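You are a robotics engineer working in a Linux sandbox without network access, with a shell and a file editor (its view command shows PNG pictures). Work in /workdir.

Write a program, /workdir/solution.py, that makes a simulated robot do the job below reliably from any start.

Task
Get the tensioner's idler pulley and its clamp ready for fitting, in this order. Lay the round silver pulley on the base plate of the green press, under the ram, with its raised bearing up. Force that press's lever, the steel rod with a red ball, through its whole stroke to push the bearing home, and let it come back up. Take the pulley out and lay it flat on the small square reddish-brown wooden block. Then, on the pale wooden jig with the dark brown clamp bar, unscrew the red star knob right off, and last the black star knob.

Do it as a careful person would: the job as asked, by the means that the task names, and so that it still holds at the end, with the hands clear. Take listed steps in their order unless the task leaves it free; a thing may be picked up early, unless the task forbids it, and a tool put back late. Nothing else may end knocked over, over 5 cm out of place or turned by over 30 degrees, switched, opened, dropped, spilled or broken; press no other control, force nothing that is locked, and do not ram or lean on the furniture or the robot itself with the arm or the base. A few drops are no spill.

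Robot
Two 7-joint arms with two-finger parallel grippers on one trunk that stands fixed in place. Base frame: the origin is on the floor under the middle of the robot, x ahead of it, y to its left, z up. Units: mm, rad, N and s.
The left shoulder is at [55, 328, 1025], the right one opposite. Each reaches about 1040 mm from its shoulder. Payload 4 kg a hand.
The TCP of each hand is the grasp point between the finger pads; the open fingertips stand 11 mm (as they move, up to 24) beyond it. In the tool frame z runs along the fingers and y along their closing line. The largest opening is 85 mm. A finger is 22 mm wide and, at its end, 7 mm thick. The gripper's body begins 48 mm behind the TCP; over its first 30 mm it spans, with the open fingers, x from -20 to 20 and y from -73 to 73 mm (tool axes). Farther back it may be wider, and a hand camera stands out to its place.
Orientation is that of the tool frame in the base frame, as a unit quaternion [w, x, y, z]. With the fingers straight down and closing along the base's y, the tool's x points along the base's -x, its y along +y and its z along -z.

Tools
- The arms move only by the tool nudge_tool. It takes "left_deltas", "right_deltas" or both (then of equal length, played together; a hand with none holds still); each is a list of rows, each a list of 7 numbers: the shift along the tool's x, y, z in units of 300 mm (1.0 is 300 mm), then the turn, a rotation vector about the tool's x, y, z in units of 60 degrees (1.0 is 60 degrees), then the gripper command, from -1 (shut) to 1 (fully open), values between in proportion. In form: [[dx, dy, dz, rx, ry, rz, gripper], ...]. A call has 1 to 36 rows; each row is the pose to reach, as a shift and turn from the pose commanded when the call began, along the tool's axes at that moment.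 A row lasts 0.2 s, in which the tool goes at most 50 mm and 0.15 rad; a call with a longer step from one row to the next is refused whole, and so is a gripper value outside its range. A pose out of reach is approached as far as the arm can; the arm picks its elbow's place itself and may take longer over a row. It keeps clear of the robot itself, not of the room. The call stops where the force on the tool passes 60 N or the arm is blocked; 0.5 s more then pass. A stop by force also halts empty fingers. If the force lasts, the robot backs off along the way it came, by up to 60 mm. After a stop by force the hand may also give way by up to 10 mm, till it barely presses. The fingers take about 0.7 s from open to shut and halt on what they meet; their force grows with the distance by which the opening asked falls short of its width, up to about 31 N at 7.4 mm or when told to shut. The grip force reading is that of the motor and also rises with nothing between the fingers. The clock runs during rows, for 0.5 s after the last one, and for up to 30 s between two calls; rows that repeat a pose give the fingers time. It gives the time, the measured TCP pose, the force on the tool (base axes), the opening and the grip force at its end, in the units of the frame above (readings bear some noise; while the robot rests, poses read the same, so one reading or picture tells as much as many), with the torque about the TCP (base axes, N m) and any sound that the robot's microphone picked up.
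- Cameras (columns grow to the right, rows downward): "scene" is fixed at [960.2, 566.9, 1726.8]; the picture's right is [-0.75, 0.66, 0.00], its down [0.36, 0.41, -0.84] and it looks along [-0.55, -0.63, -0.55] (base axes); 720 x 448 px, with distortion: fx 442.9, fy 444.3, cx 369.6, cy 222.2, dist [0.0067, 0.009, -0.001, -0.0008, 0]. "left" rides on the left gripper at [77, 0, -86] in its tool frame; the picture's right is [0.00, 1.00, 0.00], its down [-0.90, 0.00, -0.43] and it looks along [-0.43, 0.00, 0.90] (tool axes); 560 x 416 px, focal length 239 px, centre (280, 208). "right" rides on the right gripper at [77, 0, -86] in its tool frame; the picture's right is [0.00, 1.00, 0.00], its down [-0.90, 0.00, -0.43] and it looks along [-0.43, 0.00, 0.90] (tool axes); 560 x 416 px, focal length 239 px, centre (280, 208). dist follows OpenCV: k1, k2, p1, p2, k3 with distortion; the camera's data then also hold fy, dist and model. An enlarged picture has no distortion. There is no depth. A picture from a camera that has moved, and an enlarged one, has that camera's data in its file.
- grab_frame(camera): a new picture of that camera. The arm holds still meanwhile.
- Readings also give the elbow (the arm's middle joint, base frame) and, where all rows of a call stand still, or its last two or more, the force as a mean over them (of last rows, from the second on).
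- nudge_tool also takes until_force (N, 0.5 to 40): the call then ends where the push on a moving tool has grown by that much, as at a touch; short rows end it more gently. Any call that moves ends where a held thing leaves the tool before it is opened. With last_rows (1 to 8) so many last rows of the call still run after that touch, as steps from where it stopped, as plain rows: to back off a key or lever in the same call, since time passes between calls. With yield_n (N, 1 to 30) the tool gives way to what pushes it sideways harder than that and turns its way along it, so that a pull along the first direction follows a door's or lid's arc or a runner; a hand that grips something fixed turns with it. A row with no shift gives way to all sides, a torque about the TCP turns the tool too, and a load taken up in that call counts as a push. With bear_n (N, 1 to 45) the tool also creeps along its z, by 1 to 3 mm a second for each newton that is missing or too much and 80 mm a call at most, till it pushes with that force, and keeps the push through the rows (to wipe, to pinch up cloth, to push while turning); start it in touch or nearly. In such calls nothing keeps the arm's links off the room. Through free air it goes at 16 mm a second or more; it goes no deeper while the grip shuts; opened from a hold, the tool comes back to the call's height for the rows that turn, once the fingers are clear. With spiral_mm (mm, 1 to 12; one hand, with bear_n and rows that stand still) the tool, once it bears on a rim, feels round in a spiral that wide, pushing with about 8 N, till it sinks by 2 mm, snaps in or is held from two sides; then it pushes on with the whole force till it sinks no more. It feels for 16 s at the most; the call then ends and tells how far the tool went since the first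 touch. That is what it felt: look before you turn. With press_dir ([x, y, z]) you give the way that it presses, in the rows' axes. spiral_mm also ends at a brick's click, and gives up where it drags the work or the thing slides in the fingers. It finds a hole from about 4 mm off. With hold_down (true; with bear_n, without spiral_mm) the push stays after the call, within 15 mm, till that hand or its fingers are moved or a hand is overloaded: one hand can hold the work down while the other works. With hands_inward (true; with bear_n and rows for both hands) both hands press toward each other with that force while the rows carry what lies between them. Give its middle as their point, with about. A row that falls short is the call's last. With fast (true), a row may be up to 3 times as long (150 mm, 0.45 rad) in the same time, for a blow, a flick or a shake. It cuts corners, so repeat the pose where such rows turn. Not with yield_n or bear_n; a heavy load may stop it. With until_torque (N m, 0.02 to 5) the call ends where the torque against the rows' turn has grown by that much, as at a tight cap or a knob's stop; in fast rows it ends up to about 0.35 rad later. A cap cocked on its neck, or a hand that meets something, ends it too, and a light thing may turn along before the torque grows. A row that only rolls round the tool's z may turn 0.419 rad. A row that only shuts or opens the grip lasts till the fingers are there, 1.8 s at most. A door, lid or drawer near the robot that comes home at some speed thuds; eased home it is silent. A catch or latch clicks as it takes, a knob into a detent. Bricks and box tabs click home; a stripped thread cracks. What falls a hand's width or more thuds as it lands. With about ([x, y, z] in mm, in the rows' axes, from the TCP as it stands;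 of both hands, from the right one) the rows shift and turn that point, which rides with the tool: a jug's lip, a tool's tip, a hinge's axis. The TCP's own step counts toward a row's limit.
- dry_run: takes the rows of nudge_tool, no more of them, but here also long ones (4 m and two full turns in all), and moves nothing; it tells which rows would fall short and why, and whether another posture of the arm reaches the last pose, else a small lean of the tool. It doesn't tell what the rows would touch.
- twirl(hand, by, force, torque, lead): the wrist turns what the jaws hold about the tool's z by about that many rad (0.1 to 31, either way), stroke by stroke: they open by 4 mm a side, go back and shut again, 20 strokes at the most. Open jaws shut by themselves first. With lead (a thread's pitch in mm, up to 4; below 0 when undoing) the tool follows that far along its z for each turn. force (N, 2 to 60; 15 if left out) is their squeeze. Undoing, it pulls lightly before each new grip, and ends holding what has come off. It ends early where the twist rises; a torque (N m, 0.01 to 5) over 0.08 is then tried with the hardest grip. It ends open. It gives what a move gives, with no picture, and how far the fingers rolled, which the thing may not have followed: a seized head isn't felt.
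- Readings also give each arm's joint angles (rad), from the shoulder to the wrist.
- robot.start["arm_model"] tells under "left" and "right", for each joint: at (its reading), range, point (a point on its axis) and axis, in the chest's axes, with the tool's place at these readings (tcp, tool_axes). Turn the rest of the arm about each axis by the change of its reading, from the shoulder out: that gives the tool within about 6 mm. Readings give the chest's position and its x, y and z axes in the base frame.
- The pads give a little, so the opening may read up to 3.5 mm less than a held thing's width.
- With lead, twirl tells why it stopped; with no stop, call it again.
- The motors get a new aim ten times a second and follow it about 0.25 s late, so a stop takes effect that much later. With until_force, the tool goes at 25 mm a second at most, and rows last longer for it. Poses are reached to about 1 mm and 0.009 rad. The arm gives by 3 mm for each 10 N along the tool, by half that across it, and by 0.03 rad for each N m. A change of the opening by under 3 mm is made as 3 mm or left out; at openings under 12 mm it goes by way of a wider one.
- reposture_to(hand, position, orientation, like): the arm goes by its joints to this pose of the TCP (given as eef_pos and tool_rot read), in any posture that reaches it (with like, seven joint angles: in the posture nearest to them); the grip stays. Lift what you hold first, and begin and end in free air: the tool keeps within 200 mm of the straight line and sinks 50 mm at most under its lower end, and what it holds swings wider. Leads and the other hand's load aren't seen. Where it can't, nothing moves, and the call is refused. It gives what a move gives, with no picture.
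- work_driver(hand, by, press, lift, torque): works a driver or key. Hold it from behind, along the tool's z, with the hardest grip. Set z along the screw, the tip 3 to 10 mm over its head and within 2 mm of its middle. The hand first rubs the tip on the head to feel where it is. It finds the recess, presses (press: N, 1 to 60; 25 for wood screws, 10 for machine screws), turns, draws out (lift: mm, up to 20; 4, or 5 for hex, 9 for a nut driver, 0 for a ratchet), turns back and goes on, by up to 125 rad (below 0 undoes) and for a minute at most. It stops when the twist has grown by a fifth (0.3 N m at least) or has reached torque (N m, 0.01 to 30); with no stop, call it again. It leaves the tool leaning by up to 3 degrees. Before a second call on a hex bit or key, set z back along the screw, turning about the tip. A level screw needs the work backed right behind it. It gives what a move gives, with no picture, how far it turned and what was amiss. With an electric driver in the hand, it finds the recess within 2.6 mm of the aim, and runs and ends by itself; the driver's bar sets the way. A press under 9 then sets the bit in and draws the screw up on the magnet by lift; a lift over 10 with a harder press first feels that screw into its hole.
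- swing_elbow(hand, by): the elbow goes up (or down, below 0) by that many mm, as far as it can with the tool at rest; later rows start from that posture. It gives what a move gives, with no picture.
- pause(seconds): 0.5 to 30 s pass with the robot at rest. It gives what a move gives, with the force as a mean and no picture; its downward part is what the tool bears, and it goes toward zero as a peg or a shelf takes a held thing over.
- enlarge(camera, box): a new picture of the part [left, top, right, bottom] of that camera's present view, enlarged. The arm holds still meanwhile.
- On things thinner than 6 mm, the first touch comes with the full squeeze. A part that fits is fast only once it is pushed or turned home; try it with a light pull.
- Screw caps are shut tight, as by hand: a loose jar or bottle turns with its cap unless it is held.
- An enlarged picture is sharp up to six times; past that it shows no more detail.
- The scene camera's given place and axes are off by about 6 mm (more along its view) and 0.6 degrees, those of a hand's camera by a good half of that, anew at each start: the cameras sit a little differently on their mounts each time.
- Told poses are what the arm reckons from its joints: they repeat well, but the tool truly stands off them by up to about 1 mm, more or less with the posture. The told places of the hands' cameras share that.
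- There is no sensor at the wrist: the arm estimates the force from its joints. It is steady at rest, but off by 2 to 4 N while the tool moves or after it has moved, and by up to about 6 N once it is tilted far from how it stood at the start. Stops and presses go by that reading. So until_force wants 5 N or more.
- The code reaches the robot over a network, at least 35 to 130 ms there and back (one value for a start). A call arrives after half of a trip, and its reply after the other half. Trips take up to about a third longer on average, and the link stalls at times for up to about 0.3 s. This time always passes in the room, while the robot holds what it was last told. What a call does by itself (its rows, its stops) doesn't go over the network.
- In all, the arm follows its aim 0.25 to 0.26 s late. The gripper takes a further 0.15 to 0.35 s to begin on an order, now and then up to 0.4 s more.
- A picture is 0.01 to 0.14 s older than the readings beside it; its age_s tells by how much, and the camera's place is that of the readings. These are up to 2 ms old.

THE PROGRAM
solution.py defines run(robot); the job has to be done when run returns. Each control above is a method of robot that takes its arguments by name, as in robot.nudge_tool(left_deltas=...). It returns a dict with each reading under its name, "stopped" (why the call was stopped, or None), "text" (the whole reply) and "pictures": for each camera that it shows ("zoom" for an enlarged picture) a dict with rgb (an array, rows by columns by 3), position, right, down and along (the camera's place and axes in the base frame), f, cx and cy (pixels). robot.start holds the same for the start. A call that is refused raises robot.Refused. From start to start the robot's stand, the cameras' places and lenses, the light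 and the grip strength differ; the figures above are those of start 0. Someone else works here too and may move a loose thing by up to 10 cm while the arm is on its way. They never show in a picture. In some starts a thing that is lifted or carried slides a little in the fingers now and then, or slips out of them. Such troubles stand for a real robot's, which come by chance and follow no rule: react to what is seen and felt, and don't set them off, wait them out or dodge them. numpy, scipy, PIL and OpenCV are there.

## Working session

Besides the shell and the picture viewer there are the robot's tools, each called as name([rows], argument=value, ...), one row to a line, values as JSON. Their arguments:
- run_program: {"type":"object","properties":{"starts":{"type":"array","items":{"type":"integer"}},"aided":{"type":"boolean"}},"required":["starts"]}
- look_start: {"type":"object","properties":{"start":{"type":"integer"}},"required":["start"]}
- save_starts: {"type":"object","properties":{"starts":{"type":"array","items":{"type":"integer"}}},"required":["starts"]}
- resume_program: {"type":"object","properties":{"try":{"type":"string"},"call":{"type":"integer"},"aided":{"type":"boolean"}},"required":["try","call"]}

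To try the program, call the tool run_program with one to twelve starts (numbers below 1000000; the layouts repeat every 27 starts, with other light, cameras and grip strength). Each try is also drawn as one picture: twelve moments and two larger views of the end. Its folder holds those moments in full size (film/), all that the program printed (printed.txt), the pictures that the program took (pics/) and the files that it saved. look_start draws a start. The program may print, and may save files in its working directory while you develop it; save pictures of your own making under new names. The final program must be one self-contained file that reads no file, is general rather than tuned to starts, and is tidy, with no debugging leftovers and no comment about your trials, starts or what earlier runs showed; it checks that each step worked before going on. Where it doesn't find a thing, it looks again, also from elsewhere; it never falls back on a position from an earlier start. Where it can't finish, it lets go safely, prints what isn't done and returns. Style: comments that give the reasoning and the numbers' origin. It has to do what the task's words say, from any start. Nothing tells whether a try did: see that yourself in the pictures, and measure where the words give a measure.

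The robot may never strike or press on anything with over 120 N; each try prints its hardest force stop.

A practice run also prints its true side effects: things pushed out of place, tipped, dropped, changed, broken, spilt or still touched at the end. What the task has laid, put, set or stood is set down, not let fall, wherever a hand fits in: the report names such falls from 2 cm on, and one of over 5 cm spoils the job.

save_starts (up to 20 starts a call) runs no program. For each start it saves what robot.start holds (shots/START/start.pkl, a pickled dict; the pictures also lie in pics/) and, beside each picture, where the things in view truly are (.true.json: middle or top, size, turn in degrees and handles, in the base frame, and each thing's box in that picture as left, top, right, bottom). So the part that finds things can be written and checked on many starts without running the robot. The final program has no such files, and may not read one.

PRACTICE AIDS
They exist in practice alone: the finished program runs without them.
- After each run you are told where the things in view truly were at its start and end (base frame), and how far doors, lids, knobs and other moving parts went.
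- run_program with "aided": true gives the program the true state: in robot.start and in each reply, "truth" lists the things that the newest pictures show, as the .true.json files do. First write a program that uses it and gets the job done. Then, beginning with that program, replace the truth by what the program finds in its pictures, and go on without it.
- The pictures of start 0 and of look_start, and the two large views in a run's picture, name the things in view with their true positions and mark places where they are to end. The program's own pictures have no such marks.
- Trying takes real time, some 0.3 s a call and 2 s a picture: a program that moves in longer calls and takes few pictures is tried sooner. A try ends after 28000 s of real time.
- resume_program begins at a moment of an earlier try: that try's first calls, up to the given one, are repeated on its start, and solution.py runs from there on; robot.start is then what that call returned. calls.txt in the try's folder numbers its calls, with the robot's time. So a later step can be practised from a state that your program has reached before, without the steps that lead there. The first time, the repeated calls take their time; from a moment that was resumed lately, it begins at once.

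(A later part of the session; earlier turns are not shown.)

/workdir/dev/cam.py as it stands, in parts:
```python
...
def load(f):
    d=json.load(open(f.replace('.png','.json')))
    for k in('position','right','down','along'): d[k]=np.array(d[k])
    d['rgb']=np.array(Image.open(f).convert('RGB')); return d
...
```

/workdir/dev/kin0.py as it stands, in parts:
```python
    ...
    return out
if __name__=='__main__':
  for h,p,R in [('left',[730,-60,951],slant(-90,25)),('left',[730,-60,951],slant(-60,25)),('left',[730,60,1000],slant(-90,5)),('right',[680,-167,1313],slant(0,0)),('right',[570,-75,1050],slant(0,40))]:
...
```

run_program(starts=[1,2,24,5,3,7], aided=true)

```text
start 1: the program ran to its end; ended at 431 s after 116 calls; force stops 0; side effects: none; picture: runs/013_start1/film.png
truly, at the start (base frame, mm): idler pulley middle [520.0, -175.0, 911.0], turned 0.0 degrees; arbor press anvil top [680.0, -160.0, 940.0], turned 180.0 degrees; arbor press lever middle [630.0, -229.0, 1191.0], turned to -0.0 degrees (shut 0.0, open 115.0); cherry foot block middle [540.0, -40.0, 912.0], turned 0.0 degrees; clamping jig middle [370.0, 60.0, 920.0], turned 90.0 degrees; vise jaw middle [340.0, -311.0, 963.0], slid to 0.0 (shut 0.0, open 68.0); vise handle middle [340.0, -406.0, 950.0], turned to 0.0 degrees (shut 0.0, open 4080.0); mill file middle [400.0, 340.0, 911.0], turned 0.0 degrees; steel flat bar middle [300.0, 260.0, 904.0], turned 0.0 degrees; star knob middle [370.0, 106.0, 941.0], turned 90.0 degrees; pulley bearing middle [520.0, -175.0, 926.0], slid to 0.0 (shut 0.0, open 10.0); jig clamp bar middle [370.0, 60.0, 923.0], turned 90.0 degrees; arbor press ram middle [680.0, -160.0, 1117.0], slid to -0.0 (shut 0.0, open 40.0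); star knob middle [370.0, 16.0, 941.0], turned 90.0 degrees
truly, at the end (base frame, mm): idler pulley middle [540.0, -41.0, 936.0], turned -13.0 degrees; arbor press anvil top [680.0, -160.0, 940.0], turned 180.0 degrees; arbor press lever middle [630.0, -229.0, 1191.0], turned to -0.0 degrees (shut 0.0, open 115.0); cherry foot block middle [540.0, -40.0, 912.0], turned 0.0 degrees; clamping jig middle [367.0, 60.0, 920.0], turned 88.0 degrees; star knob middle [447.0, 11.0, 913.0], turned 120.0 degrees; star knob middle [368.0, 105.0, 941.0], turned 88.0 degrees; jig clamp bar middle [367.0, 59.0, 923.0], turned 89.0 degrees; pulley bearing middle [540.0, -41.0, 941.0], slid to 10.0 (shut 0.0, open 10.0); mill file middle [400.0, 340.0, 911.0], turned 0.0 degrees; steel flat bar middle [300.0, 260.0, 904.0], turned 0.0 degrees; arbor press ram middle [680.0, -160.0, 1117.0], slid to 0.0 (shut 0.0, open 40.0); vise jaw middle [340.0, -311.0, 963.0], slid to 0.0 (shut 0.0, open 68.0)
truly, parts that move: arbor press lever turns from 0 (shut) to 115 (open) degrees: -0 at the start, -0 to 109.3 on the way, -0 at the end; vise jaw slides from 0 (shut) to 68 (open) mm: 0 at the start, 0 to 0 on the way, 0 at the end; vise handle turns from 0 (shut) to 4080 (open) degrees: 0 at the start, 0 to 0 on the way, 0 at the end; pulley bearing slides from 0 (shut) to 10 (open) mm: 0 at the start, 0 to 10 on the way, 10 at the end; arbor press ram slides from 0 (shut) to 40 (open) mm: -0 at the start, -0 to 38.1 on the way, 0 at the end; island bench top left drawer slides from 0 (shut) to 370 (open) mm: 0 at the start, 0 to 0 on the way, 0 at the end; copper rivet slides from 0 (shut) to 5 (open) mm: 0 at the start, 0 to 0 on the way, 0 at the end; brass leaf turns from 0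 (shut) to 360 (open) degrees: 0 at the start, 0 to 0 on the way, 0 at the end
lever 116.0 109.15715150910107
not done: the right arm did not get where it was sent (out of reach)

start 2: the program ran to its end; ended at 741 s after 158 calls; force stops 0; side effects: none; picture: runs/013_start2/film.png
truly, at the start (base frame, mm): idler pulley middle [570.0, -25.0, 911.0], turned 0.0 degrees; arbor press anvil top [730.0, -10.0, 940.0], turned 180.0 degrees; arbor press lever middle [680.0, -79.0, 1191.0], turned to -0.0 degrees (shut 0.0, open 115.0); cherry foot block middle [590.0, 110.0, 912.0], turned 0.0 degrees; clamping jig middle [420.0, 210.0, 920.0], turned 90.0 degrees; vise handle middle [390.0, -256.0, 950.0], turned to 0.0 degrees (shut 0.0, open 4080.0); star knob middle [420.0, 256.0, 941.0], turned 90.0 degrees; steel flat bar middle [350.0, 410.0, 904.0], turned 0.0 degrees; vise jaw middle [390.0, -161.0, 963.0], slid to 0.0 (shut 0.0, open 68.0); jig clamp bar middle [420.0, 210.0, 923.0], turned 90.0 degrees; star knob middle [420.0, 166.0, 941.0], turned 90.0 degrees; mill file middle [450.0, 490.0, 911.0], turned 0.0 degrees; pulley bearing middle [570.0, -25.0, 926.0], slid to 0.0 (shut 0.0, open 10.0)
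truly, at the end (base frame, mm): idler pulley middle [590.0, 110.0, 936.0], turned -20.0 degrees; arbor press anvil top [730.0, -10.0, 940.0], turned 180.0 degrees; arbor press lever middle [680.0, -79.0, 1191.0], turned to -0.0 degrees (shut 0.0, open 115.0); cherry foot block middle [590.0, 110.0, 912.0], turned 0.0 degrees; clamping jig middle [419.0, 210.0, 920.0], turned 91.0 degrees; star knob middle [497.0, 258.0, 913.0], turned 145.0 degrees; jig clamp bar middle [420.0, 211.0, 923.0], turned 91.0 degrees; star knob middle [502.0, 165.0, 913.0], turned -139.0 degrees; pulley bearing middle [590.0, 110.0, 941.0], slid to 10.0 (shut 0.0, open 10.0); steel flat bar middle [350.0, 410.0, 904.0], turned 0.0 degrees; mill file middle [450.0, 490.0, 911.0], turned 0.0 degrees; vise handle middle [390.0, -256.0, 950.0], turned to 0.0 degrees (shut 0.0, open 4080.0); vise jaw middle [390.0, -161.0, 963.0], slid to 0.0 (shut 0.0, open 68.0); island bench top left drawer middle [647.0, 28.0, 784.0], slid to 0.0 (shut 0.0, open 370.0); arbor press ram middle [730.0, -10.0, 1117.0], slid to 0.0 (shut 0.0, open 40.0)
truly, parts that move: arbor press lever turns from 0 (shut) to 115 (open) degrees: -0 at the start, -0 to 109.2 on the way, -0 at the end; vise handle turns from 0 (shut) to 4080 (open) degrees: 0 at the start, 0 to 0 on the way, 0 at the end; vise jaw slides from 0 (shut) to 68 (open) mm: 0 at the start, 0 to 0 on the way, 0 at the end; pulley bearing slides from 0 (shut) to 10 (open) mm: 0 at the start, 0 to 10 on the way, 10 at the end; arbor press ram slides from 0 (shut) to 40 (open) mm: -0 at the start, -0 to 38.1 on the way, 0 at the end; island bench top left drawer slides from 0 (shut) to 370 (open) mm: 0 at the start, 0 to 0 on the way, 0 at the end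; rivet press ram slides from 0 (shut) to 32 (open) mm: -0 at the start, -0 to -0 on the way, -0 at the end; rivet press lever turns from 0 (shut) to 92 (open) degrees: -0 at the start, -0 to -0 on the way, -0 at the end
lever 116.0 109.18327061956914
not done: the left arm did not get where it was sent (out of reach)

start 24: the program ran to its end; ended at 724 s after 158 calls; force stops 0; side effects: none; picture: runs/013_start24/film.png
truly, at the start (base frame, mm): idler pulley middle [620.0, -75.0, 911.0], turned 0.0 degrees; arbor press anvil top [780.0, -60.0, 940.0], turned 180.0 degrees; arbor press lever middle [730.0, -129.0, 1191.0], turned to -0.0 degrees (shut 0.0, open 115.0); cherry foot block middle [640.0, 60.0, 912.0], turned 0.0 degrees; clamping jig middle [470.0, 160.0, 920.0], turned 90.0 degrees; vise handle middle [440.0, -306.0, 950.0], turned to 0.0 degrees (shut 0.0, open 4080.0); vise jaw middle [440.0, -211.0, 963.0], slid to 0.0 (shut 0.0, open 68.0); steel flat bar middle [400.0, 360.0, 904.0], turned 0.0 degrees; star knob middle [470.0, 206.0, 941.0], turned 90.0 degrees; mill file middle [500.0, 440.0, 911.0], turned 0.0 degrees; jig clamp bar middle [470.0, 160.0, 923.0], turned 90.0 degrees; star knob middle [470.0, 116.0, 941.0], turned 90.0 degrees; pulley bearing middle [620.0, -75.0, 926.0], slid to 0.0 (shut 0.0, open 10.0)
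truly, at the end (base frame, mm): idler pulley middle [641.0, 59.0, 936.0], turned -12.0 degrees; arbor press anvil top [780.0, -60.0, 940.0], turned 180.0 degrees; arbor press lever middle [730.0, -129.0, 1191.0], turned to -0.0 degrees (shut 0.0, open 115.0); cherry foot block middle [640.0, 60.0, 912.0], turned 0.0 degrees; clamping jig middle [469.0, 160.0, 920.0], turned 91.0 degrees; star knob middle [551.0, 207.0, 913.0], turned 108.0 degrees; jig clamp bar middle [470.0, 160.0, 923.0], turned 91.0 degrees; star knob middle [551.0, 115.0, 913.0], turned 89.0 degrees; steel flat bar middle [400.0, 360.0, 904.0], turned 0.0 degrees; mill file middle [500.0, 440.0, 911.0], turned 0.0 degrees; vise handle middle [440.0, -306.0, 950.0], turned to 0.0 degrees (shut 0.0, open 4080.0); pulley bearing middle [641.0, 59.0, 941.0], slid to 10.0 (shut 0.0, open 10.0); vise jaw middle [440.0, -211.0, 963.0], slid to 0.0 (shut 0.0, open 68.0); island bench top left drawer middle [697.0, -22.0, 784.0], slid to 0.0 (shut 0.0, open 370.0); arbor press ram middle [780.0, -60.0, 1117.0], slid to 0.0 (shut 0.0, open 40.0)
truly, parts that move: arbor press lever turns from 0 (shut) to 115 (open) degrees: -0 at the start, -0 to 109.2 on the way, -0 at the end; vise handle turns from 0 (shut) to 4080 (open) degrees: 0 at the start, 0 to 0 on the way, 0 at the end; vise jaw slides from 0 (shut) to 68 (open) mm: 0 at the start, 0 to 0 on the way, 0 at the end; pulley bearing slides from 0 (shut) to 10 (open) mm: 0 at the start, 0 to 10 on the way, 10 at the end; arbor press ram slides from 0 (shut) to 40 (open) mm: -0 at the start, -0 to 38.1 on the way, 0 at the end; island bench top left drawer slides from 0 (shut) to 370 (open) mm: 0 at the start, 0 to 0 on the way, 0 at the end; copper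 rivet slides from 0 (shut) to 5 (open) mm: 0 at the start, 0 to 0 on the way, 0 at the end; brass leaf turns from 0 (shut) to 360 (open) degrees: 0 at the start, 0 to 0 on the way, 0 at the end
lever 116.0 109.2291587441593
not done: the left arm did not get where it was sent (out of reach)

start 5: the program ran to its end; ended at 434 s after 119 calls; force stops 0; side effects: none; picture: runs/013_start5/film.png
truly, at the start (base frame, mm): idler pulley middle [570.0, -25.0, 911.0], turned 0.0 degrees; arbor press anvil top [730.0, -10.0, 940.0], turned 180.0 degrees; arbor press lever middle [680.0, -79.0, 1191.0], turned to -0.0 degrees (shut 0.0, open 115.0); cherry foot block middle [590.0, 110.0, 912.0], turned 0.0 degrees; clamping jig middle [420.0, 210.0, 920.0], turned 90.0 degrees; vise handle middle [390.0, -256.0, 950.0], turned to 0.0 degrees (shut 0.0, open 4080.0); star knob middle [420.0, 256.0, 941.0], turned 90.0 degrees; steel flat bar middle [350.0, 410.0, 904.0], turned 0.0 degrees; vise jaw middle [390.0, -161.0, 963.0], slid to 0.0 (shut 0.0, open 68.0); jig clamp bar middle [420.0, 210.0, 923.0], turned 90.0 degrees; star knob middle [420.0, 166.0, 941.0], turned 90.0 degrees; mill file middle [450.0, 490.0, 911.0], turned 0.0 degrees; pulley bearing middle [570.0, -25.0, 926.0], slid to 0.0 (shut 0.0, open 10.0)
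truly, at the end (base frame, mm): idler pulley middle [590.0, 111.0, 936.0], turned -10.0 degrees; arbor press anvil top [730.0, -10.0, 940.0], turned 180.0 degrees; arbor press lever middle [680.0, -79.0, 1191.0], turned to -0.0 degrees (shut 0.0, open 115.0); cherry foot block middle [590.0, 110.0, 912.0], turned 0.0 degrees; clamping jig middle [420.0, 209.0, 920.0], turned 90.0 degrees; star knob middle [500.0, 164.0, 913.0], turned 96.0 degrees; jig clamp bar middle [420.0, 209.0, 923.0], turned 90.0 degrees; pulley bearing middle [590.0, 111.0, 941.0], slid to 10.0 (shut 0.0, open 10.0); star knob middle [420.0, 255.0, 941.0], turned 90.0 degrees; mill file middle [450.0, 490.0, 911.0], turned 0.0 degrees; steel flat bar middle [350.0, 410.0, 904.0], turned 0.0 degrees; arbor press ram middle [730.0, -10.0, 1117.0], slid to 0.0 (shut 0.0, open 40.0); vise jaw middle [390.0, -161.0, 963.0], slid to 0.0 (shut 0.0, open 68.0); vise handle middle [390.0, -256.0, 950.0], turned to 0.0 degrees (shut 0.0, open 4080.0)
truly, parts that move: arbor press lever turns from 0 (shut) to 115 (open) degrees: -0 at the start, -0 to 109.2 on the way, -0 at the end; vise handle turns from 0 (shut) to 4080 (open) degrees: 0 at the start, 0 to 0 on the way, 0 at the end; vise jaw slides from 0 (shut) to 68 (open) mm: 0 at the start, 0 to 0 on the way, 0 at the end; pulley bearing slides from 0 (shut) to 10 (open) mm: 0 at the start, 0 to 10 on the way, 10 at the end; arbor press ram slides from 0 (shut) to 40 (open) mm: -0 at the start, -0 to 38.1 on the way, 0 at the end; island bench top left drawer slides from 0 (shut) to 370 (open) mm: 0 at the start, 0 to 0 on the way, 0 at the end; rivet press ram slides from 0 (shut) to 32 (open) mm: -0 at the start, -0 to -0 on the way, -0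 at the end; rivet press lever turns from 0 (shut) to 92 (open) degrees: -0 at the start, -0 to -0 on the way, -0 at the end
lever 116.0 109.09516639581116
not done: the right arm did not get where it was sent (out of reach)

start 3: the program ran to its end; ended at 735 s after 158 calls; force stops 0; side effects: none; picture: runs/013_start3/film.png
truly, at the start (base frame, mm): idler pulley middle [570.0, -75.0, 911.0], turned 0.0 degrees; arbor press anvil top [730.0, -60.0, 940.0], turned 180.0 degrees; arbor press lever middle [680.0, -129.0, 1191.0], turned to -0.0 degrees (shut 0.0, open 115.0); cherry foot block middle [590.0, 60.0, 912.0], turned 0.0 degrees; clamping jig middle [420.0, 160.0, 920.0], turned 90.0 degrees; vise handle middle [390.0, -306.0, 950.0], turned to 0.0 degrees (shut 0.0, open 4080.0); vise jaw middle [390.0, -211.0, 963.0], slid to 0.0 (shut 0.0, open 68.0); steel flat bar middle [350.0, 360.0, 904.0], turned 0.0 degrees; star knob middle [420.0, 206.0, 941.0], turned 90.0 degrees; mill file middle [450.0, 440.0, 911.0], turned 0.0 degrees; jig clamp bar middle [420.0, 160.0, 923.0], turned 90.0 degrees; star knob middle [420.0, 116.0, 941.0], turned 90.0 degrees; pulley bearing middle [570.0, -75.0, 926.0], slid to 0.0 (shut 0.0, open 10.0)
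truly, at the end (base frame, mm): idler pulley middle [590.0, 61.0, 936.0], turned -14.0 degrees; arbor press anvil top [730.0, -60.0, 940.0], turned 180.0 degrees; arbor press lever middle [680.0, -129.0, 1191.0], turned to -0.0 degrees (shut 0.0, open 115.0); cherry foot block middle [590.0, 60.0, 912.0], turned 0.0 degrees; clamping jig middle [420.0, 161.0, 920.0], turned 90.0 degrees; star knob middle [497.0, 206.0, 913.0], turned 138.0 degrees; jig clamp bar middle [421.0, 161.0, 923.0], turned 90.0 degrees; star knob middle [499.0, 115.0, 913.0], turned 95.0 degrees; steel flat bar middle [350.0, 360.0, 904.0], turned 0.0 degrees; mill file middle [450.0, 440.0, 911.0], turned 0.0 degrees; pulley bearing middle [590.0, 61.0, 941.0], slid to 10.0 (shut 0.0, open 10.0); vise handle middle [390.0, -306.0, 950.0], turned to 0.0 degrees (shut 0.0, open 4080.0); vise jaw middle [390.0, -211.0, 963.0], slid to 0.0 (shut 0.0, open 68.0); arbor press ram middle [730.0, -60.0, 1117.0], slid to 0.0 (shut 0.0, open 40.0); island bench top left drawer middle [647.0, -22.0, 784.0], slid to 0.0 (shut 0.0, open 370.0)
truly, parts that move: arbor press lever turns from 0 (shut) to 115 (open) degrees: -0 at the start, -0 to 109.2 on the way, -0 at the end; vise handle turns from 0 (shut) to 4080 (open) degrees: 0 at the start, 0 to 0 on the way, 0 at the end; vise jaw slides from 0 (shut) to 68 (open) mm: 0 at the start, 0 to 0 on the way, 0 at the end; pulley bearing slides from 0 (shut) to 10 (open) mm: 0 at the start, 0 to 10 on the way, 10 at the end; arbor press ram slides from 0 (shut) to 40 (open) mm: -0 at the start, -0 to 38.1 on the way, 0 at the end; island bench top left drawer slides from 0 (shut) to 370 (open) mm: 0 at the start, 0 to 0 on the way, 0 at the end; brass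 leaf turns from 0 (shut) to 360 (open) degrees: 0 at the start, 0 to 0 on the way, 0 at the end; rivet press ram slides from 0 (shut) to 32 (open) mm: -0 at the start, -0 to -0 on the way, -0 at the end
lever 116.0 109.18115451384007
not done: the left arm did not get where it was sent (out of reach)

start 7: the program ran to its end; ended at 757 s after 158 calls; force stops 0; side effects: none; picture: runs/013_start7/film.png
truly, at the start (base frame, mm): idler pulley middle [570.0, -25.0, 911.0], turned 0.0 degrees; arbor press anvil top [730.0, -10.0, 940.0], turned 180.0 degrees; arbor press lever middle [680.0, -79.0, 1191.0], turned to -0.0 degrees (shut 0.0, open 115.0); cherry foot block middle [590.0, 110.0, 912.0], turned 0.0 degrees; clamping jig middle [420.0, 210.0, 920.0], turned 90.0 degrees; vise handle middle [390.0, -256.0, 950.0], turned to 0.0 degrees (shut 0.0, open 4080.0); star knob middle [420.0, 256.0, 941.0], turned 90.0 degrees; steel flat bar middle [350.0, 410.0, 904.0], turned 0.0 degrees; vise jaw middle [390.0, -161.0, 963.0], slid to 0.0 (shut 0.0, open 68.0); jig clamp bar middle [420.0, 210.0, 923.0], turned 90.0 degrees; star knob middle [420.0, 166.0, 941.0], turned 90.0 degrees; mill file middle [450.0, 490.0, 911.0], turned 0.0 degrees; pulley bearing middle [570.0, -25.0, 926.0], slid to 0.0 (shut 0.0, open 10.0)
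truly, at the end (base frame, mm): idler pulley middle [591.0, 109.0, 936.0], turned -19.0 degrees; arbor press anvil top [730.0, -10.0, 940.0], turned 180.0 degrees; arbor press lever middle [680.0, -79.0, 1191.0], turned to -0.0 degrees (shut 0.0, open 115.0); cherry foot block middle [590.0, 110.0, 912.0], turned 0.0 degrees; clamping jig middle [419.0, 209.0, 920.0], turned 90.0 degrees; star knob middle [501.0, 256.0, 913.0], turned 148.0 degrees; jig clamp bar middle [419.0, 209.0, 923.0], turned 90.0 degrees; star knob middle [500.0, 165.0, 913.0], turned -137.0 degrees; steel flat bar middle [350.0, 410.0, 904.0], turned 0.0 degrees; pulley bearing middle [591.0, 109.0, 941.0], slid to 10.0 (shut 0.0, open 10.0); mill file middle [450.0, 490.0, 911.0], turned 0.0 degrees; vise handle middle [390.0, -256.0, 950.0], turned to 0.0 degrees (shut 0.0, open 4080.0); vise jaw middle [390.0, -161.0, 963.0], slid to 0.0 (shut 0.0, open 68.0); arbor press ram middle [730.0, -10.0, 1117.0], slid to 0.0 (shut 0.0, open 40.0); island bench top left drawer middle [647.0, 28.0, 784.0], slid to 0.0 (shut 0.0, open 370.0)
truly, parts that move: arbor press lever turns from 0 (shut) to 115 (open) degrees: -0 at the start, -0 to 109.2 on the way, -0 at the end; vise handle turns from 0 (shut) to 4080 (open) degrees: 0 at the start, 0 to 0 on the way, 0 at the end; vise jaw slides from 0 (shut) to 68 (open) mm: 0 at the start, 0 to 0 on the way, 0 at the end; pulley bearing slides from 0 (shut) to 10 (open) mm: 0 at the start, 0 to 10 on the way, 10 at the end; arbor press ram slides from 0 (shut) to 40 (open) mm: -0 at the start, -0 to 38.1 on the way, 0 at the end; island bench top left drawer slides from 0 (shut) to 370 (open) mm: 0 at the start, 0 to 0 on the way, 0 at the end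; copper rivet slides from 0 (shut) to 5 (open) mm: 0 at the start, 0 to 0 on the way, 0 at the end; brass leaf turns from 0 (shut) to 360 (open) degrees: 0 at the start, 0 to 0 on the way, 0 at the end
lever 116.0 109.11523578117523
not done: the left arm did not get where it was sent (out of reach)
```

```bash
cd /workdir; echo == 1; grep -v -E "look|TRUE" runs/013_start1/log.txt | cut -c1-170 | awk '$1>50' | grep -v "nudge 2 " | sed -e 's/fingers rolled//' | tail -48; for s in 5 2; do echo == $s;  grep -v -E "look|TRUE" runs/013_start$s/log.txt | cut -c1-170 | tail -7; done
```

```text
== 1
73.0 r nudge 1  [ 630.1 -267.2 1313.4] F [-0.6 -1.9 -1.9] gap 33.6 q [-1.7 -0.6 -1.2  2.  -2.3  0.7  1.5] 
78.8 r nudge 26  [ 629.9    7.4 1214. ] F [ 1.7 -0.9  0.8] gap 33.6 q [-1.5 -1.3 -1.2  1.8 -1.9  0.4  1.7] 
80.6 r nudge 6  [ 629.8   18.4 1194.8] F [ 2.4 -1.9  8. ] gap 33.6 q [-1.5 -1.4 -1.2  1.8 -1.9  0.4  1.7] 
82.3 r nudge 6  [ 629.9   29.2 1169.6] F [ 3.4 -3.3 11.5] gap 33.6 q [-1.5 -1.4 -1.2  1.8 -1.9  0.4  1.8] 
84.1 r nudge 6  [ 629.8   37.6 1142.3] F [ 3.4 -0.2 12.1] gap 33.6 q [-1.5 -1.5 -1.2  1.8 -2.   0.4  1.8] 
85.9 r nudge 6  [ 629.9   42.8 1113.3] F [ 5.2 -0.1 13.5] gap 33.6 q [-1.5 -1.6 -1.2  1.8 -2.   0.4  1.9] 
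87.6 r nudge 6  [ 630.1   44.4 1083.8] F [ 3.9  2.3 12.5] gap 33.6 q [-1.5 -1.7 -1.2  1.8 -2.   0.4  2. ] 
88.8 r nudge 3  [ 629.9   44.3 1079.1] F [ 6.7  2.5 16.2] gap 33.6 q [-1.5 -1.7 -1.2  1.8 -2.   0.4  2. ] ['heard: thud']
89.9 r nudge 3  [ 630.    43.9 1078.6] F [ 8.1  3.1 27.1] gap 33.6 q [-1.5 -1.7 -1.2  1.8 -2.   0.4  2. ] 
91.1 r nudge 3  [ 630.1   43.5 1078.1] F [11.3  5.7 36.9] gap 33.6 q [-1.5 -1.7 -1.2  1.8 -2.   0.4  2. ] 
98.8 r nudge 36  [ 629.9 -227.5 1322.2] F [ 1.  -4.4 -0.9] gap 33.6 q [-1.6 -0.7 -1.1  2.  -2.3  0.6  1.5] 
100.2 r nudge 4  [ 630.  -263.4 1314.5] F [-1.  -2.5 -5.1] gap 33.6 q [-1.7 -0.7 -1.2  2.  -2.3  0.7  1.5] 
101.9 r nudge 1  [ 629.6 -263.6 1315.2] F [ 0.1 -1.4 -2.2] gap 84.7 q [-1.7 -0.7 -1.2  2.  -2.3  0.7  1.5] 
103.9 r nudge 7  [ 560.5 -266.6 1312.9] F [-0.2 -1.7 -1.8] gap 84.7 q [-1.4 -0.7 -0.9  2.2 -2.2  0.7  1.4] 
108.7 l nudge 20  [666.5 -90.7 976.7] F [ 1.6 -1.9  2.7] gap 85.1 q [-0.1  1.  -0.7  1.3 -1.   0.7  2. ] 
110.3 l nudge 5  [ 675.6 -133.8  962.7] F [ 3.4 -2.1  3.3] gap 85.1 q [-0.   1.1 -0.6  1.3 -1.1  0.6  2. ] 
112.3 l nudge 7 {'until_force': 10} [ 679.9 -159.3  956.8] F [ 1.6 -1.3  2.8] gap 85.1 q [ 0.1  1.1 -0.6  1.2 -1.1  0.6  2. ] 
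114.3 l nudge 1  [ 680.2 -158.9  957.5] F [ 2.3 -1.4  2.9] gap 73.9 q [ 0.1  1.1 -0.6  1.2 -1.1  0.6  2. ] 
115.2 l nudge 1  [ 680.2 -158.5  966.6] F [ 2.4 -1.8  0.6] gap 73.9 q [ 0.1  1.1 -0.6  1.2 -1.1  0.6  2. ] 
120.0 l nudge 21  [518.3  78.2 963.4] F [ 2.9 -4.1  1. ] gap 73.9 q [-0.6  0.9 -0.8  2.  -1.2  0.7  2.5] 
122.6 l nudge 10  [540.8 -41.  951.2] F [ 0.5 -2.4  1.1] gap 73.9 q [-0.4  1.  -0.9  1.9 -1.4  0.4  2.6] 
124.4 l nudge 6 {'until_force': 6} [540.  -40.4 942.7] F [ 1.4 -3.2  4.5] gap 73.9 q [-0.4  1.  -0.9  1.9 -1.4  0.4  2.7] ["stopped in row 5 (left hand): the force on the
125.6 l nudge 1  [540.  -40.4 942.7] F [ 1.5 -3.2  4.5] gap 85.1 q [-0.4  1.  -0.9  1.9 -1.4  0.4  2.7] 
127.5 l nudge 7  [528.3  29.  964.6] F [ 1.4 -4.1  3. ] gap 85.1 q [-0.5  0.9 -0.9  1.9 -1.2  0.6  2.5] 
134.2 r repos 0  [ 450.3 -244.8 1139.5] F [-1.1  0.7  0.2] gap 84.7 q [-0.   0.1 -0.1  1.5 -0.2  1.4  0.8] 
137.6 l nudge 13  [351.  140.3 991.3] F [1.  0.2 1.7] gap 0.0 q [-0.5  0.7 -0.7  1.7 -0.4  1.4  2.2] 
139.1 l nudge 4  [351.3 140.  952.2] F [-2.4 -0.2  4.2] gap 0.0 q [-0.5  0.8 -0.7  1.8 -0.4  1.3  2.3] 
140.9 l nudge 7 {'until_force': 6} [351.7 139.8 940.5] F [-1.7 -0.5  4.8] gap 0.0 q [-0.4  0.8 -0.7  1.8 -0.4  1.3  2.3] ["stopped in row 6 (left hand): the force on the 
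142.7 l nudge 6 {'bear_n': 20} [351.8 139.9 940.3] F [-1.7  1.1 20. ] gap 0.0 q [-0.4  0.8 -0.7  1.8 -0.4  1.3  2.3] 
145.3 r nudge 10  [370.4  15.6 998.7] F [ 0.5 -0.3  0.5] gap 56.0 q [ 0.6  0.4 -0.3  1.5  0.1  1.3 -0.1] 
148.3 r nudge 7 {'until_force': 10} [370.1  15.9 955.5] F [0.5 1.6 0.7] gap 56.0 q [ 0.6  0.5 -0.3  1.6  0.2  1.1 -0.1] 
184.2 r twirl 0  [370.4  16.1 957.5] F [ 0.1 -0.2 -0.4] gap 53.2 q [ 0.3  0.6 -0.8  1.6  0.4  1.2  1.5] [': -4.992', 'strokes: 4']
223.8 r twirl 0  [370.8  14.2 957.4] F [-0.7  1.4  0.2] gap 52.4 q [ 0.5  0.5 -0.4  1.6  0.2  1.1  0.4] [': -4.992', 'strokes: 4']
252.8 r twirl 0  [370.3  14.3 957.8] F [-0.3  0.8  0.5] gap 52.4 q [ 0.3  0.6 -0.9  1.6  0.5  1.2  2. ] [': -4.992', 'strokes: 3']
292.6 r twirl 0  [369.6  14.2 958. ] F [-0.2  0.2  0.9] gap 52.4 q [ 0.5  0.5 -0.6  1.6  0.3  1.2  0.9] [': -4.992', 'strokes: 3']
321.4 r twirl 0  [368.8  15.  956.8] F [-1.1  0.8 -0.3] gap 52.4 q [ 0.2  0.7 -1.1  1.6  0.6  1.3  2.4] [': -4.992', 'strokes: 3']
359.8 r twirl 0  [368.6  15.5 957.3] F [0.2 0.2 0.2] gap 52.4 q [ 0.4  0.6 -0.8  1.6  0.4  1.2  1.3] [': -4.992', 'strokes: 3']
388.8 r twirl 0  [369.8  14.5 956.7] F [-0.9  0.1  0.1] gap 52.4 q [ 0.2  0.8 -1.2  1.6  0.8  1.4  2.9] [': -4.992', 'strokes: 3']
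410.3 r twirl 0  [367.9  13.4 961.4] F [-0.2  0.4 -0.2] gap 35.9 q [ 0.1  0.9 -1.4  1.6  0.8  1.4  3. ] [': -3.316', 'strokes: 2', 'stopped: it has come off
411.1 r nudge 1  [367.4  13.9 973.8] F [-0.3  1.4 -0.2] gap 35.9 q [ 0.1  0.8 -1.4  1.5  0.8  1.5  3. ] 
412.3 l nudge 3  [351.6 139.9 974.5] F [-2.1 -1.6  1.3] gap 0.0 q [-0.5  0.7 -0.7  1.8 -0.4  1.3  2.2] 
416.6 l nudge 13  [ 481.   429.9 1159.4] F [ 1.  -2.1  1.8] gap 0.0 q [-0.9  0.3 -0.4  1.3 -0.4  1.6  1.6] 
418.8 r nudge 8  [448.7  12.5 945.1] F [-0.6  1.9 -0.4] gap 35.9 q [ 0.1  1.1 -1.6  1.4  1.1  1.7  3. ] 
421.4 r nudge 11 {'until_force': 6} [448.1  12.8 923.5] F [-1.1  0.   1. ] gap 35.9 q [ 0.1  1.1 -1.6  1.4  1.1  1.6  3. ] ["stopped in row 10 (right hand): the force on 
422.5 r nudge 1  [448.3  12.7 923.4] F [-0.9  0.4  0.9] gap 56.4 q [ 0.1  1.1 -1.6  1.4  1.1  1.6  3. ] 
424.3 r nudge 6  [448.2  13.  993.7] F [0.  0.3 0.5] gap 56.4 q [ 0.1  1.1 -1.7  1.3  1.1  1.8  3.1] 
427.1 l repos 0  [ 450.5  363.7 1140.1] F [ 2.  -1.   0.6] gap 0.0 q [-0.5  0.1 -0.3  1.5 -0.2  1.4  0.9] 
429.6 r nudge 36  [ 447.    13.2 1064.2] F [-1.4  0.2 -1.1] gap 0.0 q [ 0.2  1.1 -1.9  1.1  1.3  2.   3.1] ['right hand out of reach, approached as far as the arm can: ro
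== 5
421.1 l nudge 10  [ 480.6  428.7 1161.1] F [ 3.3 -1.   1.8] gap 0.0 q [-1.1  0.3 -0.6  1.3 -0.3  1.5  1.5] 
423.3 r nudge 8  [500.5 165.2 944.7] F [ 0.5 -0.2  0.1] gap 36.1 q [ 0.6  1.1 -0.8  0.6  0.7  1.6  3. ] 
426.0 r nudge 11 {'until_force': 6} [500.1 164.2 923.1] F [ 1.5 -0.8  1. ] gap 36.1 q [ 0.6  1.1 -0.8  0.7  0.7  1.6  3. ] ["stopped in row 11 (right hand): the force on 
427.2 r nudge 1  [500.1 164.2 923. ] F [ 1.5 -0.7  0.8] gap 56.8 q [ 0.6  1.1 -0.8  0.7  0.7  1.6  3. ] 
428.9 r nudge 6  [500.7 164.  992.8] F [ 1.6  0.  -1.3] gap 56.8 q [ 0.7  1.1 -1.   0.4  0.9  1.8  3.1] 
431.8 l repos 0  [ 449.9  514.7 1140. ] F [2.1 1.5 2.5] gap 0.0 q [-0.7  0.1 -0.1  1.4 -0.2  1.4  0.8] 
434.0 r nudge 28  [ 494.   159.5 1012.4] F [ 2.   0.2 -0.1] gap 0.0 q [ 0.8  1.2 -1.   0.   0.8  2.   3. ] ['right hand out of reach, approached as far as the arm can: ro
== 2
726.3 r nudge 2  [451.4 126.9 980.1] F [-0.4 -0.4 -0.3] gap 0.0 q [-0.1  0.9 -0.9  1.5 -0.4  0.8  1.6] 
731.9 r nudge 25  [ 481.3 -431.2 1158.2] F [-1.6  1.5  0.3] gap 0.0 q [-1.1  0.3 -0.7  1.3 -0.3  1.5  1.5] 
733.9 l nudge 7  [499.1 257.2 944.1] F [ 1.1 -0.4  1.3] gap 36.6 q [ 1.   1.1  1.8  1.7 -1.   1.7 -3. ] 
736.5 l nudge 11 {'until_force': 6} [498.3 258.  923.1] F [0.8 0.4 2.9] gap 36.6 q [ 1.   1.1  1.8  1.7 -1.1  1.7 -3. ] ["stopped in row 10 (left hand): the force on the 
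737.9 l nudge 1  [498.3 258.  923.1] F [1.1 0.1 2.4] gap 55.9 q [ 1.   1.1  1.8  1.7 -1.1  1.7 -3. ] 
739.5 l nudge 5  [498.2 257.  993. ] F [0.3 1.3 1. ] gap 55.9 q [ 1.   1.   1.9  1.6 -1.   1.8 -3.1] 
740.6 l nudge 12  [ 495.2  280.4 1014. ] F [ 1.1 -0.1  1.5] gap 55.9 q [ 0.8  1.1  2.   1.6 -1.1  2.  -3.1] ['left hand out of reach, approached as far as the arm can: ro
```

```bash
cd /workdir; for s in 1 2 24 5 3 7; do echo == $s; grep -E "TRUE|left the tool" runs/013_start$s/log.txt | cut -c1-100 | head -16 | tr -s ' ' | tr '\n' ';' | sed 's/TRUE//g; s/idler pulley/P/g; s/\.0//g'; echo; done; grep -v -E "look|TRUE" runs/013_start1/log.txt | cut -c1-170 | awk '$1>45 && $1<74' | head; grep -v -E "look|TRUE" runs/013_start2/log.txt | cut -c1-170 | awk '$1>52 && $1<85' | head -12;  ls runs/013_start2/*.pkl | xargs -n1 basename | tr '\n' ' '
```

```text
== 1
  P [680, -116, 963] -20 1;  P [680, -117, 951] -19 0;  P [680, -159, 961] -19 0;  P [680, -159, 951] -13 0;  P [519, 77, 957] -13 0;  P [541, -42, 945] -13 0;  P [540, -41, 936] -13 0;  clamping jig [370, 59, 920] 90 0;  clamping jig [369, 59, 920] 90 0;  clamping jig [369, 59, 920] 89 0;  clamping jig [367, 60, 920] 88 0;
== 2
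  P [729, 32, 960] -20 0;  P [730, 32, 951] -20 0;  P [730, -12, 962] -20 0;  P [729, -10, 951] -20 0;  P [569, 228, 957] -20 0;  P [590, 109, 946] -20 0;  P [590, 110, 936] -20 0;  clamping jig [420, 209, 920] 90 0;  clamping jig [421, 210, 920] 91 0;  clamping jig [421, 210, 920] 90 0;  clamping jig [420, 209, 920] 90 0;  clamping jig [420, 210, 920] 91 0;  clamping jig [420, 211, 920] 91 0;  clamping jig [419, 211, 920] 91 0;  clamping jig [419, 210, 920] 91 0;
== 24
  P [780, -15, 961] -13 0;  P [780, -14, 951] -12 0;  P [780, -61, 961] -13 0;  P [781, -61, 951] -13 0;  P [618, 177, 957] -12 0;  P [641, 60, 946] -12 0;  P [641, 59, 936] -12 0;  clamping jig [470, 159, 920] 89 0;  clamping jig [471, 160, 920] 90 0;  clamping jig [470, 159, 920] 90 0;  clamping jig [465, 157, 920] 94 0;  clamping jig [469, 159, 920] 91 0;  clamping jig [470, 160, 920] 91 0;  clamping jig [470, 160, 920] 90 0;  clamping jig [470, 160, 920] 91 0;  clamping jig [469, 160, 920] 91 0;
== 5
  P [535, -111, 911] 0 0;  P [729, 34, 960] -3 0;  P [730, 34, 951] -3 0;  P [730, -9, 951] -5 0;  P [730, -9, 951] -6 0;  P [569, 228, 958] -10 1;  P [590, 111, 945] -10 1;  P [590, 111, 936] -10 0;  clamping jig [420, 209, 920] 90 0;
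== 3
  P [730, -17, 960] -20 0;  P [731, -16, 951] -19 0;  P [730, -60, 960] -19 0;  P [730, -60, 951] -19 0;  P [570, 179, 955] -14 0;  P [590, 62, 944] -14 0;  P [590, 61, 936] -14 0;  clamping jig [419, 159, 920] 90 0;  clamping jig [419, 159, 920] 89 0;  clamping jig [420, 160, 920] 90 0;  clamping jig [420, 159, 920] 90 0;  clamping jig [419, 160, 920] 91 0;  clamping jig [420, 160, 920] 90 0;  clamping jig [419, 160, 920] 91 0;  clamping jig [420, 161, 920] 90 0;
== 7
  P [731, 34, 962] -20 0;  P [730, 34, 951] -19 0;  P [731, -11, 962] -20 0;  P [731, -10, 951] -20 0;  P [569, 229, 958] -19 0;  P [591, 110, 946] -19 0;  P [591, 109, 936] -19 0;  clamping jig [419, 210, 920] 90 0;  clamping jig [419, 209, 920] 89 0;  clamping jig [420, 210, 920] 90 0;  clamping jig [420, 209, 920] 90 0;  clamping jig [418, 209, 920] 91 0;  clamping jig [419, 210, 920] 90 0;  clamping jig [419, 209, 920] 90 0;
46.5 l nudge 7 {'until_force': 6} [ 679.7 -160.7  957.4] F [ 1.6 -1.9  4.4] gap 73.9 q [ 0.1  1.1 -0.6  1.2 -1.1  0.6  2. ] ["stopped in row 7 (left hand): the force on t
47.7 l nudge 1  [ 680.4 -159.7  957.4] F [ 1.4 -2.1  4.3] gap 85.1 q [ 0.1  1.1 -0.6  1.2 -1.1  0.6  2. ] 
49.6 l nudge 7  [667.4 -91.2 979.3] F [ 1.6 -4.   2.9] gap 85.1 q [-0.1  1.  -0.7  1.4 -1.1  0.7  2.1] 
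54.1 l nudge 19  [ 480.5  430.2 1161.2] F [ 2.4 -2.2  2.3] gap 85.1 q [-0.7  0.2 -0.2  1.3 -0.5  1.6  1.6] 
66.5 r repos 0  [ 480.1 -429.9 1160. ] F [-1.1 -2.1  0.1] gap 85.1 q [-1.3  0.  -0.6  1.8 -0.8  1.2  1.5] 
69.0 r nudge 9  [ 549.4 -266.2 1312.1] F [-0.9 -2.6 -2.5] gap 85.1 q [-1.4 -0.7 -0.8  2.2 -2.2  0.7  1.4] 
71.5 r nudge 9  [ 630.4 -266.9 1313.5] F [ 0.4 -0.9 -2.1] gap 85.1 q [-1.7 -0.6 -1.2  2.  -2.3  0.7  1.5] 
73.0 r nudge 1  [ 630.1 -267.2 1313.4] F [-0.6 -1.9 -1.9] gap 33.6 q [-1.7 -0.6 -1.2  2.  -2.3  0.7  1.5] 
54.7 l nudge 16  [ 479.4  430.3 1159.8] F [-0.1  0.1  2.7] gap 85.1 q [-0.9  0.3 -0.4  1.3 -0.4  1.5  1.6] 
67.2 r repos 0  [ 480.4 -429.6 1159.7] F [ 1.3 -0.4 -0.9] gap 85.1 q [-1.4  0.  -0.6  1.8 -0.8  1.2  1.5] 
70.6 r nudge 12  [ 599.1 -117.1 1312. ] F [-0.4 -0.1  1. ] gap 85.1 q [-1.5 -1.  -1.   1.9 -2.   0.6  0.8] 
73.0 r nudge 9  [ 679.9 -115.8 1312.6] F [-1.9 -0.7 -1. ] gap 85.1 q [-1.7 -1.  -1.2  1.7 -2.1  0.6  0.8] 
75.0 r nudge 1  [ 679.8 -116.5 1313.8] F [-0.7 -1.9 -1.1] gap 33.7 q [-1.7 -1.  -1.2  1.7 -2.1  0.6  0.8] 
81.0 r nudge 26  [ 679.8  157.3 1213.6] F [ 2.2 -1.4  1.5] gap 33.7 q [-1.7 -1.5 -1.1  1.2 -1.2  0.6  0.6] 
82.8 r nudge 6  [ 679.8  168.1 1194.4] F [ 2.1 -5.6  6.2] gap 33.7 q [-1.7 -1.5 -1.1  1.2 -1.2  0.6  0.6] 
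84.5 r nudge 6  [ 680.1  177.8 1172.2] F [ 1.9 -3.2 11.4] gap 33.7 q [-1.7 -1.5 -1.   1.2 -1.1  0.6  0.7] 
v001_press.pkl v002_press.pkl v003_pulley.pkl v004_block.pkl v005_jig.pkl v006_press.pkl v007_pulley.pkl v008_pulley.pkl v009_pulley.pkl v010_pulley.pkl v011_pulley.pkl v012_pulley.pkl v013_pulley.pkl v014_pulley.pkl v015_lever.pkl v016_pulley.pkl v017_lever.pkl v018_pulley.pkl v019_pulley.pkl v020_block.pkl v021_block.pkl v022_pulley.pkl v023_pulley.pkl v024_block.pkl v025_jig.pkl v026_jig.pkl v027_jig.pkl v028_jig.pkl v029_jig.pkl v030_jig.pkl v031_jig.pkl v032_jig.pkl v033_jig.pkl v034_jig.pkl v035_jig.pkl v036_knob.pkl v037_knob.pkl v038_jig.pkl v039_jig.pkl v040_jig.pkl v041_jig.pkl v042_jig.pkl v043_jig.pkl v044_jig.pkl v045_jig.pkl v046_jig.pkl v047_jig.pkl v048_jig.pkl v049_knob.pkl v050_knob.pkl 
```

```bash
cd /workdir; cat > dev/vm.py <<'E'
import sys,pickle,glob,numpy as np,cv2
from PIL import Image
def mont(ims,out,cols,sc=1.0):
    w=int(max(i.shape[1] for i in ims)*sc); h=int(max(i.shape[0] for i in ims)*sc)
    M=np.zeros((h*((len(ims)+cols-1)//cols),w*cols,3),np.uint8)
    for k,i in enumerate(ims):
        i=cv2.resize(i,None,fx=sc,fy=sc,interpolation=cv2.INTER_AREA if sc<1 else cv2.INTER_CUBIC)[:h,:w]; M[(k//cols)*h:(k//cols)*h+i.shape[0],(k%cols)*w:(k%cols)*w+i.shape[1]]=i
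    Image.fromarray(M).save(out)
if __name__=='__main__':
    ims=[]
    for f in sys.argv[4:]:
        v=pickle.load(open(f,'rb')); im=v['pic']['rgb'].copy(); cv2.putText(im,f.split('/')[-2][4:]+' '+f.split('/')[-1][:-4],(4,16),0,0.55,(255,255,0),2); ims.append(im)
    mont(ims,sys.argv[1],int(sys.argv[2]),float(sys.argv[3]))
E
R=runs/013_start2; python dev/vm.py pics/m0.png 4 0.8 $R/v0{02,06,07,08,09,10,11,12,13,14,15,16,18,19,20,21}_*.pkl;  python dev/vm.py pics/m1.png 4 0.8 $R/v0{23,25,26,27,28,35,36,37,38,39,40,49}_*.pkl
```

```text
(no output)
```

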